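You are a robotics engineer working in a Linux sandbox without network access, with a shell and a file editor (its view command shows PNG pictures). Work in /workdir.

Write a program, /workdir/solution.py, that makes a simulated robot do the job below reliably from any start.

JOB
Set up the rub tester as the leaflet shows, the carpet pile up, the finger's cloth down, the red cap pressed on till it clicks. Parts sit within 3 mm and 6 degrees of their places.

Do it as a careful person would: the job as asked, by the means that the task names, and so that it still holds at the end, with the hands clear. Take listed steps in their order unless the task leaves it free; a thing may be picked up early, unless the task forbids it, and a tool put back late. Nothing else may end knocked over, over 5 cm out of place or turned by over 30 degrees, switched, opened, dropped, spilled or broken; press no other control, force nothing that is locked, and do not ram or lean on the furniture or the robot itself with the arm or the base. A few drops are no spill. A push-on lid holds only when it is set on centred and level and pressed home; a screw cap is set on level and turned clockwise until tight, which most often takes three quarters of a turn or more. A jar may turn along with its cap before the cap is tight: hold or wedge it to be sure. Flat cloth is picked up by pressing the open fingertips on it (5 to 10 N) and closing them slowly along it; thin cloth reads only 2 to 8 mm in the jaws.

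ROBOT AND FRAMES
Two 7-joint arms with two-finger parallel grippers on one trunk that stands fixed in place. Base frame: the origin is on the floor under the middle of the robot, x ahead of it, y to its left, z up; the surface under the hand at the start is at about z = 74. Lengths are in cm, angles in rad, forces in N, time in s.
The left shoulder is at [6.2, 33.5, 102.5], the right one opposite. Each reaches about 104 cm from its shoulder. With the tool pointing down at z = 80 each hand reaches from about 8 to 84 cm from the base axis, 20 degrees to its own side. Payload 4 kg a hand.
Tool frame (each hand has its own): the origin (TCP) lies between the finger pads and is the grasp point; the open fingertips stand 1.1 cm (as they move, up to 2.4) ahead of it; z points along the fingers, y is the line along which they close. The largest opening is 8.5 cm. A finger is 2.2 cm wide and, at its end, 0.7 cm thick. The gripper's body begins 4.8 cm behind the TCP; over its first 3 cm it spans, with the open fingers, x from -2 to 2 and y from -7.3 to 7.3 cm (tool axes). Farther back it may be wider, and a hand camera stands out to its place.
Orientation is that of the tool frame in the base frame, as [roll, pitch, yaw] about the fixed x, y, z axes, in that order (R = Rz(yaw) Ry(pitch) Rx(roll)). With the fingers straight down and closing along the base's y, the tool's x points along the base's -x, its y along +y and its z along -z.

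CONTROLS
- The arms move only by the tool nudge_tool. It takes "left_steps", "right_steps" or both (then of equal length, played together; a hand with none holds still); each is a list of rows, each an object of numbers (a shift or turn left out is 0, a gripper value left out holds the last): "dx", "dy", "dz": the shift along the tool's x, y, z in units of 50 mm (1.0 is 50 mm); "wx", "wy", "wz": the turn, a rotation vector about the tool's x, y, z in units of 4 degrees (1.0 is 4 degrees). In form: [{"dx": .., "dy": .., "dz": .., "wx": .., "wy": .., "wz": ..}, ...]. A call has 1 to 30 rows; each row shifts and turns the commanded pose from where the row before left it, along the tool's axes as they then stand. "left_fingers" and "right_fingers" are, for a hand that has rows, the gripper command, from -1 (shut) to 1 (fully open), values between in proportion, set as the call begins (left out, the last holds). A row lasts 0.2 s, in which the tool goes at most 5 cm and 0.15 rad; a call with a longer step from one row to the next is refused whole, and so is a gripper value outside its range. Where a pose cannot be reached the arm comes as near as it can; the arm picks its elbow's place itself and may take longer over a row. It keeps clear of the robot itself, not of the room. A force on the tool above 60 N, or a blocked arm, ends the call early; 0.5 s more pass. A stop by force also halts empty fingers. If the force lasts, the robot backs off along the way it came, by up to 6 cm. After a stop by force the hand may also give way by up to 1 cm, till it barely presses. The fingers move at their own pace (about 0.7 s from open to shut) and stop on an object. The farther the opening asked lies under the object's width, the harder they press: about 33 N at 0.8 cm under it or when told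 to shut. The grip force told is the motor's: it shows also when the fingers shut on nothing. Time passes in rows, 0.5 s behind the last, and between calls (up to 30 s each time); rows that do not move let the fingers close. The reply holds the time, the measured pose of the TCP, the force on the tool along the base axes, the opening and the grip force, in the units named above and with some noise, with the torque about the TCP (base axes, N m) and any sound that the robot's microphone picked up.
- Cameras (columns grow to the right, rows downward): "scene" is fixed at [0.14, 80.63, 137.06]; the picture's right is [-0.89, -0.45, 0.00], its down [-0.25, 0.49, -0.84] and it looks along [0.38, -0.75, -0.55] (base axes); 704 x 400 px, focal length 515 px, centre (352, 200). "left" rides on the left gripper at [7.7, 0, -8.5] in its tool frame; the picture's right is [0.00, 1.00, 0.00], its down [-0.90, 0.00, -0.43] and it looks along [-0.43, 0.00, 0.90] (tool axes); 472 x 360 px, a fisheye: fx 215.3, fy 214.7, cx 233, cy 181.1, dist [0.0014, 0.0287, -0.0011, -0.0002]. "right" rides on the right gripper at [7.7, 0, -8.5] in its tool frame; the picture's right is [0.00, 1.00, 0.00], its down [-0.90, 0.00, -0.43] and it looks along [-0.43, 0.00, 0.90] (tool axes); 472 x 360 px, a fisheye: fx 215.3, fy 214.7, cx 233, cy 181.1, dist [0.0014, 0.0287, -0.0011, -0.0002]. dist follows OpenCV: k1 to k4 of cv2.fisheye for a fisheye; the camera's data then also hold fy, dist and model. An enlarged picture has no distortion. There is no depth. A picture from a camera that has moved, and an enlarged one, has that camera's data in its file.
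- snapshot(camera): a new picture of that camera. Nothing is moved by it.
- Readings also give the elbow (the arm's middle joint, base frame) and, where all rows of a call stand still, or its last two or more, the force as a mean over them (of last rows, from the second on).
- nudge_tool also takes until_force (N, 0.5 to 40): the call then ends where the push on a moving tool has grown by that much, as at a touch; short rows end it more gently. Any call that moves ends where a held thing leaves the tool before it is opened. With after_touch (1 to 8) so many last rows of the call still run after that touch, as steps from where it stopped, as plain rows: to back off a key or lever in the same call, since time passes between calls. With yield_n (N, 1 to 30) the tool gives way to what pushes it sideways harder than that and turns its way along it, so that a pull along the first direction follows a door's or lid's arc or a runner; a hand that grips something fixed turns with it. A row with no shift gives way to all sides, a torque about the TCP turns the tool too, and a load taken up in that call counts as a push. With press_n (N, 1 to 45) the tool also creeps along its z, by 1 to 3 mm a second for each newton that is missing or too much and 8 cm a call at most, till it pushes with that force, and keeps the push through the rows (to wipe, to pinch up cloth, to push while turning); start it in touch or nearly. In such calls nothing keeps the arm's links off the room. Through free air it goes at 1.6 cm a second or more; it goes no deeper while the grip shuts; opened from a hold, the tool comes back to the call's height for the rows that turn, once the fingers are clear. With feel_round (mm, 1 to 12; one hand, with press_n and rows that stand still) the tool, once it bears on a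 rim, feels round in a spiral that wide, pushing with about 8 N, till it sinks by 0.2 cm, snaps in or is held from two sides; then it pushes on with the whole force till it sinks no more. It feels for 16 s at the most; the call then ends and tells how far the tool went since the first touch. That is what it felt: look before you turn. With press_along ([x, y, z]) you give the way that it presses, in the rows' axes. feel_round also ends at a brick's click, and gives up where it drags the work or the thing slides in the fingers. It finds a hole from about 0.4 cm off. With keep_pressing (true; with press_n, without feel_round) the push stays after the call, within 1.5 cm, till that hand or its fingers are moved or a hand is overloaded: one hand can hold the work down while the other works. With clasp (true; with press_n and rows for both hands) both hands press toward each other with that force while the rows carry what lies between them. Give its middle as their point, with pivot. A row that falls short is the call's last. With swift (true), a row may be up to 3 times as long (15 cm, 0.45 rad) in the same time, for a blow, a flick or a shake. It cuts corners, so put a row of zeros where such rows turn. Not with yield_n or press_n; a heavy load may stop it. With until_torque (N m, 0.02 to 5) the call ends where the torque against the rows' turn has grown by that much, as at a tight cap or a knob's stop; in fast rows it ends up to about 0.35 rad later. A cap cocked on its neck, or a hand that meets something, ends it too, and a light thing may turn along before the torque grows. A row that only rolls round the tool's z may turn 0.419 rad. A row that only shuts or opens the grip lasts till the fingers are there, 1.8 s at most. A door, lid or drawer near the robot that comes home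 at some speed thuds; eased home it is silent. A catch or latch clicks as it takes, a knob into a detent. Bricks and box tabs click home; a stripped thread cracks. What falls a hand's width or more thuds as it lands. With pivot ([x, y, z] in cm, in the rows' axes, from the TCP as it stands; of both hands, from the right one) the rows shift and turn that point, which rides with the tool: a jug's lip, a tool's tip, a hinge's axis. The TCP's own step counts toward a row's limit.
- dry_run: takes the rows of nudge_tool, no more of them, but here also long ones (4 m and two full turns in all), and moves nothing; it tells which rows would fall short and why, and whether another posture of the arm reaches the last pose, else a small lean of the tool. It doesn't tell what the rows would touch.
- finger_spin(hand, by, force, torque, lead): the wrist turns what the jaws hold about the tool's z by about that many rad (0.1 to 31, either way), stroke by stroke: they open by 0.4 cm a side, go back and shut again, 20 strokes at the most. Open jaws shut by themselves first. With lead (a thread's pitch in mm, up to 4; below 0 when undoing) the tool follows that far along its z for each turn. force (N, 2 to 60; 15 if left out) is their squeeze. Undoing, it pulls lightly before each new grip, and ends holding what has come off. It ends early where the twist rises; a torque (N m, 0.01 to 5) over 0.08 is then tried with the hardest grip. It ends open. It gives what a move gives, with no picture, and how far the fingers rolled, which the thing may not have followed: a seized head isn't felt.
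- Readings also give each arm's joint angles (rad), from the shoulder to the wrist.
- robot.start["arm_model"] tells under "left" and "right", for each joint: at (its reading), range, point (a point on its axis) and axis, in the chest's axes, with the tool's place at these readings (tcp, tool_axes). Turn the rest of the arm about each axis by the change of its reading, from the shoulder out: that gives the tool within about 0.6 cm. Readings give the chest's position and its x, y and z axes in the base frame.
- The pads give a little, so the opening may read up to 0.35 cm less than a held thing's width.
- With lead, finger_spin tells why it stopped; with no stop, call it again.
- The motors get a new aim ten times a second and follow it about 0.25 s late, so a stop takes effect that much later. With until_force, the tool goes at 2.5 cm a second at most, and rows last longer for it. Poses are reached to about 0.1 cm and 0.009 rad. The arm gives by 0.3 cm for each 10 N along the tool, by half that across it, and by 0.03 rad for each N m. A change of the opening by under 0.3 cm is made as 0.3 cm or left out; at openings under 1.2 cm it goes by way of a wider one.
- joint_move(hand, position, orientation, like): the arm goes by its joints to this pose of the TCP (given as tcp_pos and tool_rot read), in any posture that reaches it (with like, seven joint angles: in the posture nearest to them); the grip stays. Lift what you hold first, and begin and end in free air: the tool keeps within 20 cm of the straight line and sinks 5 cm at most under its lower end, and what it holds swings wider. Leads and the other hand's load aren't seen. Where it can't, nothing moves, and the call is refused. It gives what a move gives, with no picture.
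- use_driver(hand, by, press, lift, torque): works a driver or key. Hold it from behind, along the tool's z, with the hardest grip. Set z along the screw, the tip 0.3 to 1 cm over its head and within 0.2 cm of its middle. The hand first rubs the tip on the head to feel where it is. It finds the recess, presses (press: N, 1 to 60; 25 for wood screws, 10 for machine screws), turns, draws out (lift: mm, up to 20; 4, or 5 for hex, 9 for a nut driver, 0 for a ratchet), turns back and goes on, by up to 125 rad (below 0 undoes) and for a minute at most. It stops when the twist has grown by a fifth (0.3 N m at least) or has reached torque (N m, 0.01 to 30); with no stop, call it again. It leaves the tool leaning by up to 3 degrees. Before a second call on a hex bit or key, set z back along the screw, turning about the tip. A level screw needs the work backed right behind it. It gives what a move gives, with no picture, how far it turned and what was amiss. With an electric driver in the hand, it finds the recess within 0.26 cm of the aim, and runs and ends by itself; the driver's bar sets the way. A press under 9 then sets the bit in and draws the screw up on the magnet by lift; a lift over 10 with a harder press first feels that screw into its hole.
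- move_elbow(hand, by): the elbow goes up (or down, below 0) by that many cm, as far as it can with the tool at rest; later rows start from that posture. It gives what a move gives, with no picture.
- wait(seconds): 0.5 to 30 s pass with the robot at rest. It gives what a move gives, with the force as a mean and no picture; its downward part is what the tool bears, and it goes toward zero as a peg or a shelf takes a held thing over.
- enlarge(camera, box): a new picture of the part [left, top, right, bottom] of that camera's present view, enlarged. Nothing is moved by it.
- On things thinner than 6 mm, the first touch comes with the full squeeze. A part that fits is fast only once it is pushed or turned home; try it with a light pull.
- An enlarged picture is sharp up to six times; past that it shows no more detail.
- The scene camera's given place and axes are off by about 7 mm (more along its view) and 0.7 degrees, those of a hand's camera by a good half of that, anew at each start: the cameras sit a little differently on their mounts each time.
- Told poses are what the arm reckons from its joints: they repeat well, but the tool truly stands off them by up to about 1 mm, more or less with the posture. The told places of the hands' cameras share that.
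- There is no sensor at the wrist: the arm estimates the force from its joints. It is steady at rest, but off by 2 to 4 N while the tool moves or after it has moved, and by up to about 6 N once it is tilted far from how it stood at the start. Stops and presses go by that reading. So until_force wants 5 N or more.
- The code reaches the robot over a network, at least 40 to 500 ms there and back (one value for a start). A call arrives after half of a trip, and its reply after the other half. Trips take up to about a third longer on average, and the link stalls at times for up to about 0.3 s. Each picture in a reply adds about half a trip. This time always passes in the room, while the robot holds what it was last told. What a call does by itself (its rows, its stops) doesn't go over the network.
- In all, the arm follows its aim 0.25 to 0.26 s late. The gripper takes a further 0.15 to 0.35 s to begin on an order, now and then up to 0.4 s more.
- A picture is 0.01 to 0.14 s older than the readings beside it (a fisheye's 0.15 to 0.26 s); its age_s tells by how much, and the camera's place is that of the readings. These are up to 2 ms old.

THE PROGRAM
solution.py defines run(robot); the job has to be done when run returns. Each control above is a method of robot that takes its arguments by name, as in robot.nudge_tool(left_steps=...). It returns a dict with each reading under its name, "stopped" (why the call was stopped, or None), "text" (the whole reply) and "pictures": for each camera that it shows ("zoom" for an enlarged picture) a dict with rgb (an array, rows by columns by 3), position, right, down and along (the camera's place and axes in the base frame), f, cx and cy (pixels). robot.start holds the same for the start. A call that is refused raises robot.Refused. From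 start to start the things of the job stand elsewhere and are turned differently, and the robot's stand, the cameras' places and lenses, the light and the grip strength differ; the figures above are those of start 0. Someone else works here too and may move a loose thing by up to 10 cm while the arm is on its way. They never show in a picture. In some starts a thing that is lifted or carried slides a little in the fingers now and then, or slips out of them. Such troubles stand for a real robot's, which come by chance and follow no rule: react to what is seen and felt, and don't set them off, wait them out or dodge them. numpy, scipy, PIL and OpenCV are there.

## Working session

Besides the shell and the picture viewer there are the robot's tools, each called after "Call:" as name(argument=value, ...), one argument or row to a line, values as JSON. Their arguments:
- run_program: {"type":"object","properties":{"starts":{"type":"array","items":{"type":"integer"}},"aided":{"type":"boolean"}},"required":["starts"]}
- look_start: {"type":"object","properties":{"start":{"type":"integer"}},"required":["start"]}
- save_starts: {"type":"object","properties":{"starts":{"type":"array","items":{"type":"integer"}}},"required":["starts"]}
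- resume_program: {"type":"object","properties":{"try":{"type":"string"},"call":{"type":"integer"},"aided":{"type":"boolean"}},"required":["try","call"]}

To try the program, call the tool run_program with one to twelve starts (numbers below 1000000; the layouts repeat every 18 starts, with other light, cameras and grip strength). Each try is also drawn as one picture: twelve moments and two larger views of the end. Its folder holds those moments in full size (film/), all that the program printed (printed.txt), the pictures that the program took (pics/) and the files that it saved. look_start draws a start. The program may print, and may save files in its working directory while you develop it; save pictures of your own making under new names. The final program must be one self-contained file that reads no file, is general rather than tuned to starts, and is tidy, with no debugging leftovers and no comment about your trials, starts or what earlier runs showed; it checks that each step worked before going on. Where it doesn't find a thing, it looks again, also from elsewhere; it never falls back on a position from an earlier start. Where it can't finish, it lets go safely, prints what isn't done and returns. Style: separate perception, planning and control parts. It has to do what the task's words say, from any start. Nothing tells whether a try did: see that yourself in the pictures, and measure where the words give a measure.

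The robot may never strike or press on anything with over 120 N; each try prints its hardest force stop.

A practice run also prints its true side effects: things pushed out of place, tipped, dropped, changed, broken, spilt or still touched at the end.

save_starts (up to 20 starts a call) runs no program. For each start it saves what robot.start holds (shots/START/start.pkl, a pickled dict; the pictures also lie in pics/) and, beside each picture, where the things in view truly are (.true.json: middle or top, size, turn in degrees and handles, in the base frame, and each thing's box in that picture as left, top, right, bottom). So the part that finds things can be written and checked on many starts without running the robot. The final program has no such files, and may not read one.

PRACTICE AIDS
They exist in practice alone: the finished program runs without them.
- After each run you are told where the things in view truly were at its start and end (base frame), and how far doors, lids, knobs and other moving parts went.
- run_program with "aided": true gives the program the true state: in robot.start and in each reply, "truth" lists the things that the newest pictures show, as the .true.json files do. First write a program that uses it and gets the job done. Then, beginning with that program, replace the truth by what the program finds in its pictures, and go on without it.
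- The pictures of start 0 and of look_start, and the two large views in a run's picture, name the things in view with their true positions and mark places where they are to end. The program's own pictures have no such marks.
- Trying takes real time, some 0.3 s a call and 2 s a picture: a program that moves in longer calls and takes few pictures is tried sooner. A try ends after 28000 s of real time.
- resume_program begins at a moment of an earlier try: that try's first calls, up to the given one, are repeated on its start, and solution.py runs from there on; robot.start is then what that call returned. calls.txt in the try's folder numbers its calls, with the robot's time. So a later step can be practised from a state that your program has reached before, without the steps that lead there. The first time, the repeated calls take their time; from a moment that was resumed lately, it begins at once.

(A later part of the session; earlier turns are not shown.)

View /workdir/pics/a.png

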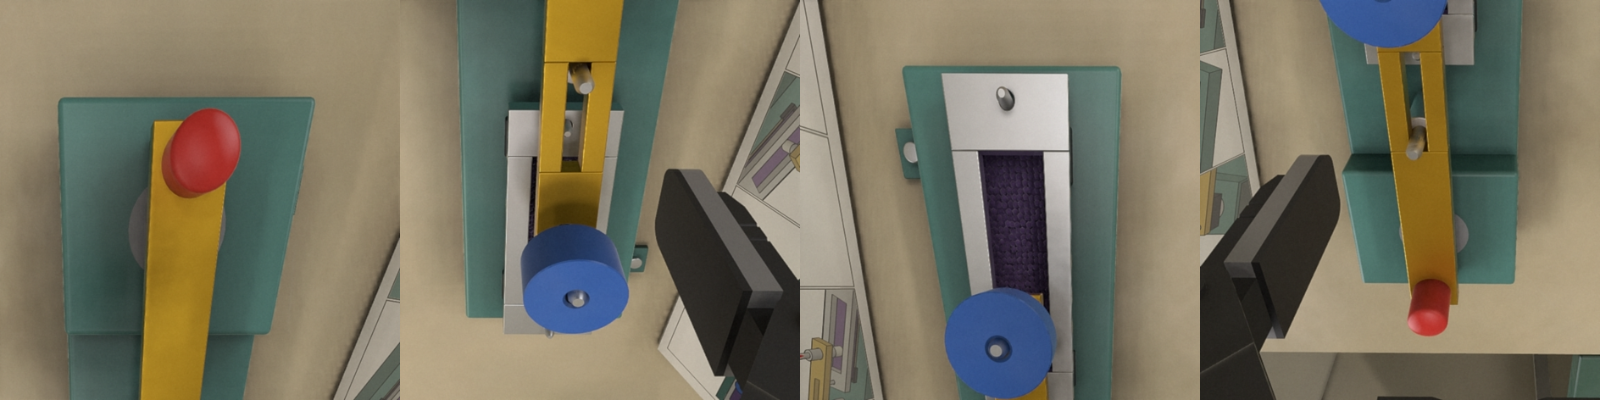

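Call:
run_program(
  starts=[4711,23058,310777,568123,742009,905432],
)

```text
start 4711: the program ran to its end; ended at 492 s after 424 calls; force stops 0; side effects: none; picture: runs/035_start4711/film.png
truly, at the start (base frame, cm): purple carpet specimen middle [46.4, 0.9, 74.5], turned -117.0 degrees; hold-down frame middle [35.5, 5.9, 74.4], turned -82.0 degrees; crank block middle [44.3, 43.5, 76.1], turned 80.0 degrees; rubbing arm middle [34.2, 28.4, 74.5], turned -84.0 degrees; rubbing finger middle [49.6, 30.9, 77.8], turned -100.0 degrees; blue ring weight middle [44.0, 16.2, 75.1], turned -18.0 degrees; red retaining cap middle [43.2, 27.6, 75.2], turned -117.0 degrees; green tube plug middle [33.6, -20.3, 74.7], turned 179.0 degrees; green tube plug middle [41.6, -20.3, 74.7], turned 179.0 degrees; yellow tube plug middle [49.6, -20.3, 74.7], turned 179.0 degrees
truly, at the end (base frame, cm): purple carpet specimen middle [58.5, 11.4, 77.5], turned -90.0 degrees; hold-down frame middle [58.5, 11.4, 78.4], turned -90.0 degrees; crank block middle [58.5, 32.5, 81.1], turned -90.0 degrees; rubbing arm middle [58.4, 24.0, 81.1], turned -90.0 degrees; rubbing finger middle [58.5, 14.0, 81.8], turned -27.0 degrees; blue ring weight middle [58.5, 14.0, 84.3], turned -11.0 degrees; red retaining cap middle [58.5, 34.3, 82.9], turned -111.0 degrees; leaflet middle [83.5, 23.7, 87.3], turned -96.0 degrees; blue tube plug middle [37.6, -38.3, 74.7], turned 179.0 degrees; blue tube plug middle [45.6, -38.3, 74.7], turned 179.0 degrees; green tube plug middle [33.6, -20.3, 74.7], turned 179.0 degrees; green tube plug middle [41.6, -20.3, 74.7], turned 179.0 degrees; yellow tube plug middle [49.6, -20.3, 74.7], turned 179.0 degrees
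The rub tester is set up.

start 23058: the program ran to its end; ended at 485 s after 413 calls; force stops 0; side effects: none; picture: runs/035_start23058/film.png
truly, at the start (base frame, cm): purple carpet specimen middle [47.1, -12.5, 74.5], turned 145.0 degrees; hold-down frame middle [29.8, -2.0, 74.4], turned -82.0 degrees; crank block middle [39.1, 34.4, 76.1], turned -95.0 degrees; rubbing arm middle [30.5, 26.4, 74.5], turned -91.0 degrees; rubbing finger middle [44.4, 9.5, 77.8], turned -80.0 degrees; blue ring weight middle [45.0, 39.8, 75.1], turned -85.0 degrees; red retaining cap middle [25.7, 19.0, 75.2], turned 162.0 degrees; green tube plug middle [36.6, -25.3, 74.7], turned 179.0 degrees; yellow tube plug middle [44.6, -25.3, 74.7], turned 179.0 degrees; green tube plug middle [28.6, -25.3, 74.7], turned 179.0 degrees; leaflet middle [72.3, 10.3, 87.3], turned -94.0 degrees
truly, at the end (base frame, cm): purple carpet specimen middle [53.5, 6.4, 77.5], turned -90.0 degrees; hold-down frame middle [53.5, 6.5, 78.4], turned -90.0 degrees; crank block middle [53.5, 27.4, 81.1], turned -90.0 degrees; rubbing arm middle [53.5, 19.0, 81.1], turned -90.0 degrees; rubbing finger middle [53.4, 9.1, 81.8], turned -70.0 degrees; blue ring weight middle [53.5, 9.1, 84.3], turned -115.0 degrees; red retaining cap middle [53.5, 29.2, 82.9], turned -180.0 degrees; leaflet middle [72.3, 10.3, 87.3], turned -94.0 degrees; blue tube plug middle [32.6, -43.3, 74.7], turned 179.0 degrees; blue tube plug middle [40.6, -43.3, 74.7], turned 179.0 degrees; green tube plug middle [36.6, -25.3, 74.7], turned 179.0 degrees; green tube plug middle [28.6, -25.3, 74.7], turned 179.0 degrees; yellow tube plug middle [44.6, -25.3, 74.7], turned 179.0 degrees
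The rub tester is set up.

start 310777: the program ran to its end; ended at 702 s after 442 calls; force stops 0; side effects: none; picture: runs/035_start310777/film.png
truly, at the start (base frame, cm): purple carpet specimen middle [56.5, -8.1, 74.5], turned -56.0 degrees; hold-down frame middle [40.2, -5.8, 74.4], turned 93.0 degrees; crank block middle [54.4, 39.0, 76.1], turned -22.0 degrees; rubbing arm middle [40.5, 22.4, 74.5], turned 105.0 degrees; rubbing finger middle [50.8, 30.6, 77.8], turned -55.0 degrees; blue ring weight middle [50.6, 10.5, 75.1], turned 149.0 degrees; red retaining cap middle [44.5, 39.9, 75.2], turned 178.0 degrees; green tube plug middle [38.6, -25.3, 74.7], turned 179.0 degrees; green tube plug middle [46.6, -25.3, 74.7], turned 179.0 degrees
truly, at the end (base frame, cm): purple carpet specimen middle [63.5, 6.4, 77.5], turned 90.0 degrees; hold-down frame middle [63.5, 6.5, 78.4], turned 90.0 degrees; crank block middle [63.5, 27.5, 81.1], turned -90.0 degrees; rubbing arm middle [63.5, 19.0, 81.1], turned -90.0 degrees; rubbing finger middle [63.6, 9.0, 81.8], turned -75.0 degrees; blue ring weight middle [63.5, 9.1, 84.3], turned 155.0 degrees; red retaining cap middle [63.5, 29.3, 82.9], turned 159.0 degrees; leaflet middle [89.8, 16.3, 87.3], turned -86.0 degrees; blue tube plug middle [42.6, -43.3, 74.7], turned 179.0 degrees; green tube plug middle [38.6, -25.3, 74.7], turned 179.0 degrees; blue tube plug middle [50.6, -43.3, 74.7], turned 179.0 degrees; green tube plug middle [46.6, -25.3, 74.7], turned 179.0 degrees; yellow tube plug middle [54.6, -25.3, 74.7], turned 179.0 degrees
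Setback: the block isn't where it was seen
The rub tester is set up.

start 568123: the program ran to its end; ended at 510 s after 406 calls; force stops 0; side effects: none; picture: runs/035_start568123/film.png
truly, at the start (base frame, cm): purple carpet specimen middle [56.5, -8.1, 74.5], turned -56.0 degrees; hold-down frame middle [40.2, -5.8, 74.4], turned 93.0 degrees; crank block middle [54.4, 39.0, 76.1], turned -22.0 degrees; rubbing arm middle [40.5, 22.4, 74.5], turned 105.0 degrees; rubbing finger middle [50.8, 30.6, 77.8], turned -55.0 degrees; blue ring weight middle [50.6, 10.5, 75.1], turned 149.0 degrees; red retaining cap middle [44.5, 39.9, 75.2], turned 178.0 degrees; green tube plug middle [38.6, -25.3, 74.7], turned 179.0 degrees; green tube plug middle [46.6, -25.3, 74.7], turned 179.0 degrees; yellow tube plug middle [54.6, -25.3, 74.7], turned 179.0 degrees
truly, at the end (base frame, cm): purple carpet specimen middle [63.4, 6.6, 77.5], turned 90.0 degrees; hold-down frame middle [63.5, 6.5, 78.4], turned 90.0 degrees; crank block middle [63.5, 27.4, 81.1], turned -92.0 degrees; rubbing arm middle [63.5, 18.9, 81.1], turned -90.0 degrees; rubbing finger middle [63.4, 9.1, 81.8], turned -74.0 degrees; blue ring weight middle [63.5, 9.1, 84.3], turned 160.0 degrees; red retaining cap middle [63.6, 29.2, 82.9], turned 157.0 degrees; leaflet middle [89.8, 16.3, 87.3], turned -86.0 degrees; blue tube plug middle [42.6, -43.3, 74.7], turned 179.0 degrees; green tube plug middle [38.6, -25.3, 74.7], turned 179.0 degrees; blue tube plug middle [50.6, -43.3, 74.7], turned 179.0 degrees; green tube plug middle [46.6, -25.3, 74.7], turned 179.0 degrees; yellow tube plug middle [54.6, -25.3, 74.7], turned 179.0 degrees
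The rub tester is set up.

start 742009: the program ran to its end; ended at 544 s after 392 calls; force stops 0; side effects: none; picture: runs/035_start742009/film.png
truly, at the start (base frame, cm): purple carpet specimen middle [46.4, 0.9, 74.5], turned -117.0 degrees; hold-down frame middle [35.5, 5.9, 74.4], turned -82.0 degrees; crank block middle [44.3, 43.5, 76.1], turned 80.0 degrees; rubbing arm middle [34.2, 28.4, 74.5], turned -84.0 degrees; rubbing finger middle [49.6, 30.9, 77.8], turned -100.0 degrees; blue ring weight middle [44.0, 16.2, 75.1], turned -18.0 degrees; red retaining cap middle [43.2, 27.6, 75.2], turned -117.0 degrees; green tube plug middle [33.6, -20.3, 74.7], turned 179.0 degrees; green tube plug middle [41.6, -20.3, 74.7], turned 179.0 degrees; yellow tube plug middle [49.6, -20.3, 74.7], turned 179.0 degrees
truly, at the end (base frame, cm): purple carpet specimen middle [58.4, 11.5, 77.5], turned -90.0 degrees; hold-down frame middle [58.6, 11.4, 78.4], turned -90.0 degrees; crank block middle [58.6, 32.4, 81.1], turned -93.0 degrees; rubbing arm middle [58.5, 24.0, 81.1], turned -91.0 degrees; rubbing finger middle [58.4, 14.1, 81.8], turned -28.0 degrees; blue ring weight middle [58.5, 14.1, 84.3], turned -15.0 degrees; red retaining cap middle [58.7, 34.2, 82.9], turned -113.0 degrees; leaflet middle [83.5, 23.7, 87.3], turned -96.0 degrees; blue tube plug middle [37.6, -38.3, 74.7], turned 179.0 degrees; blue tube plug middle [45.6, -38.3, 74.7], turned 179.0 degrees; green tube plug middle [33.6, -20.3, 74.7], turned 179.0 degrees; green tube plug middle [41.6, -20.3, 74.7], turned 179.0 degrees; yellow tube plug middle [49.6, -20.3, 74.7], turned 179.0 degrees
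The rub tester is set up.

start 905432: the program ran to its end; ended at 569 s after 462 calls; force stops 0; side effects: none; picture: runs/035_start905432/film.png
truly, at the start (base frame, cm): purple carpet specimen middle [56.3, -7.8, 74.5], turned -104.0 degrees; hold-down frame middle [42.1, -0.9, 74.4], turned -88.0 degrees; crank block middle [49.8, 46.3, 76.1], turned -39.0 degrees; rubbing arm middle [40.8, 38.3, 74.5], turned 85.0 degrees; rubbing finger middle [53.0, 26.3, 77.8], turned -128.0 degrees; blue ring weight middle [57.9, 41.0, 75.1], turned -167.0 degrees; red retaining cap middle [47.3, 22.1, 75.2], turned -113.0 degrees; green tube plug middle [38.6, -20.3, 74.7], turned 179.0 degrees; green tube plug middle [46.6, -20.3, 74.7], turned 179.0 degrees; yellow tube plug middle [54.6, -20.3, 74.7], turned 179.0 degrees
truly, at the end (base frame, cm): purple carpet specimen middle [63.5, 11.4, 77.5], turned -90.0 degrees; hold-down frame middle [63.4, 11.5, 78.4], turned -90.0 degrees; crank block middle [63.5, 32.5, 81.1], turned -91.0 degrees; rubbing arm middle [63.5, 23.9, 81.1], turned -90.0 degrees; blue ring weight middle [63.5, 14.1, 84.3], turned 162.0 degrees; red retaining cap middle [63.5, 34.3, 82.9], turned -100.0 degrees; leaflet middle [85.1, 15.3, 87.3], turned -96.0 degrees; blue tube plug middle [42.6, -38.3, 74.7], turned 179.0 degrees; blue tube plug middle [50.6, -38.3, 74.7], turned 179.0 degrees; green tube plug middle [38.6, -20.3, 74.7], turned 179.0 degrees; green tube plug middle [46.6, -20.3, 74.7], turned 179.0 degrees; yellow tube plug middle [54.6, -20.3, 74.7], turned 179.0 degrees
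Setback: the frame isn't where it was seen
The rub tester is set up.
```

```bash
cd /workdir && python3 - <<'E'
import cv2, numpy as np, glob
fs=sorted(glob.glob('runs/035_start905432/pics/*_zoom.png'),key=lambda f:int(f.split('/')[-1].split('_')[0]))
cv2.imwrite('pics/a.png',np.hstack([cv2.resize(cv2.imread(f),(400,400)) for f in fs[-4:]]))
E
for r in runs/03[2-5]_start*; do cmp -s $r/solution.py solution.py || echo "differs $r"; done; ls -d runs/03[2-5]_start* | wc -l
cat runs/03[2-5]_start*/printed.txt | cut -c1-75 | sed -E 's/row [0-9]+/row N/' | sort | uniq -c; grep -n -E "note\(|_GONE|pickle|open\(" solution.py
```

```text
24
      4 Setback: stopped in row N (left hand): the held thing left the tool; the co
      1 Setback: the arm isn't where it was seen
      1 Setback: the block isn't where it was seen
      1 Setback: the cap isn't where it was seen
      3 Setback: the carpet isn't where it was seen
      1 Setback: the finger doesn't sit in its place
      1 Setback: the frame isn't where it was seen
     24 The rub tester is set up.
```

View /workdir/pics/a.png

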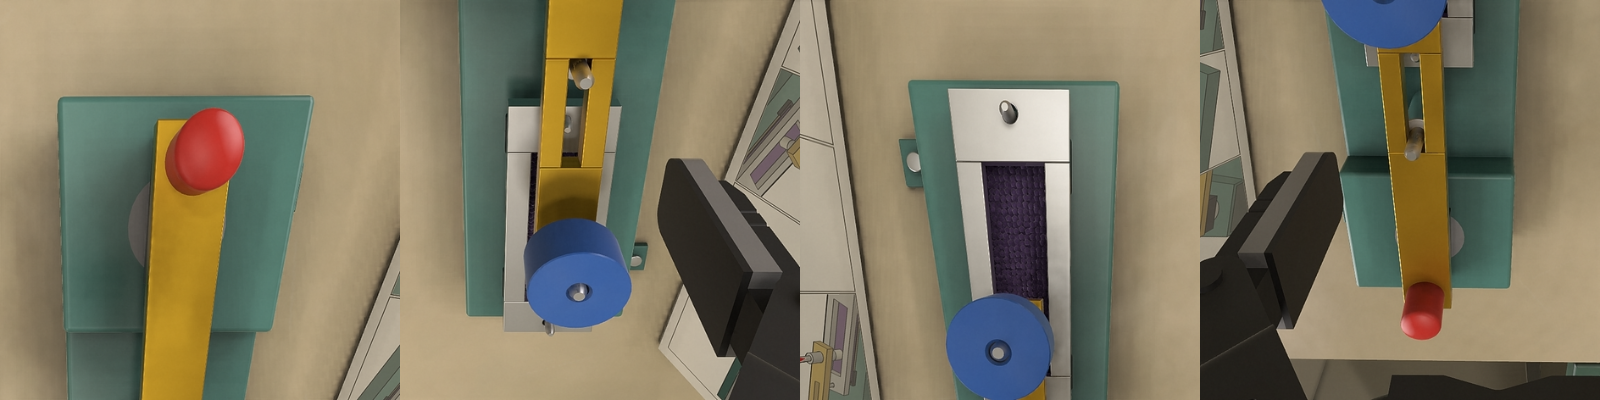

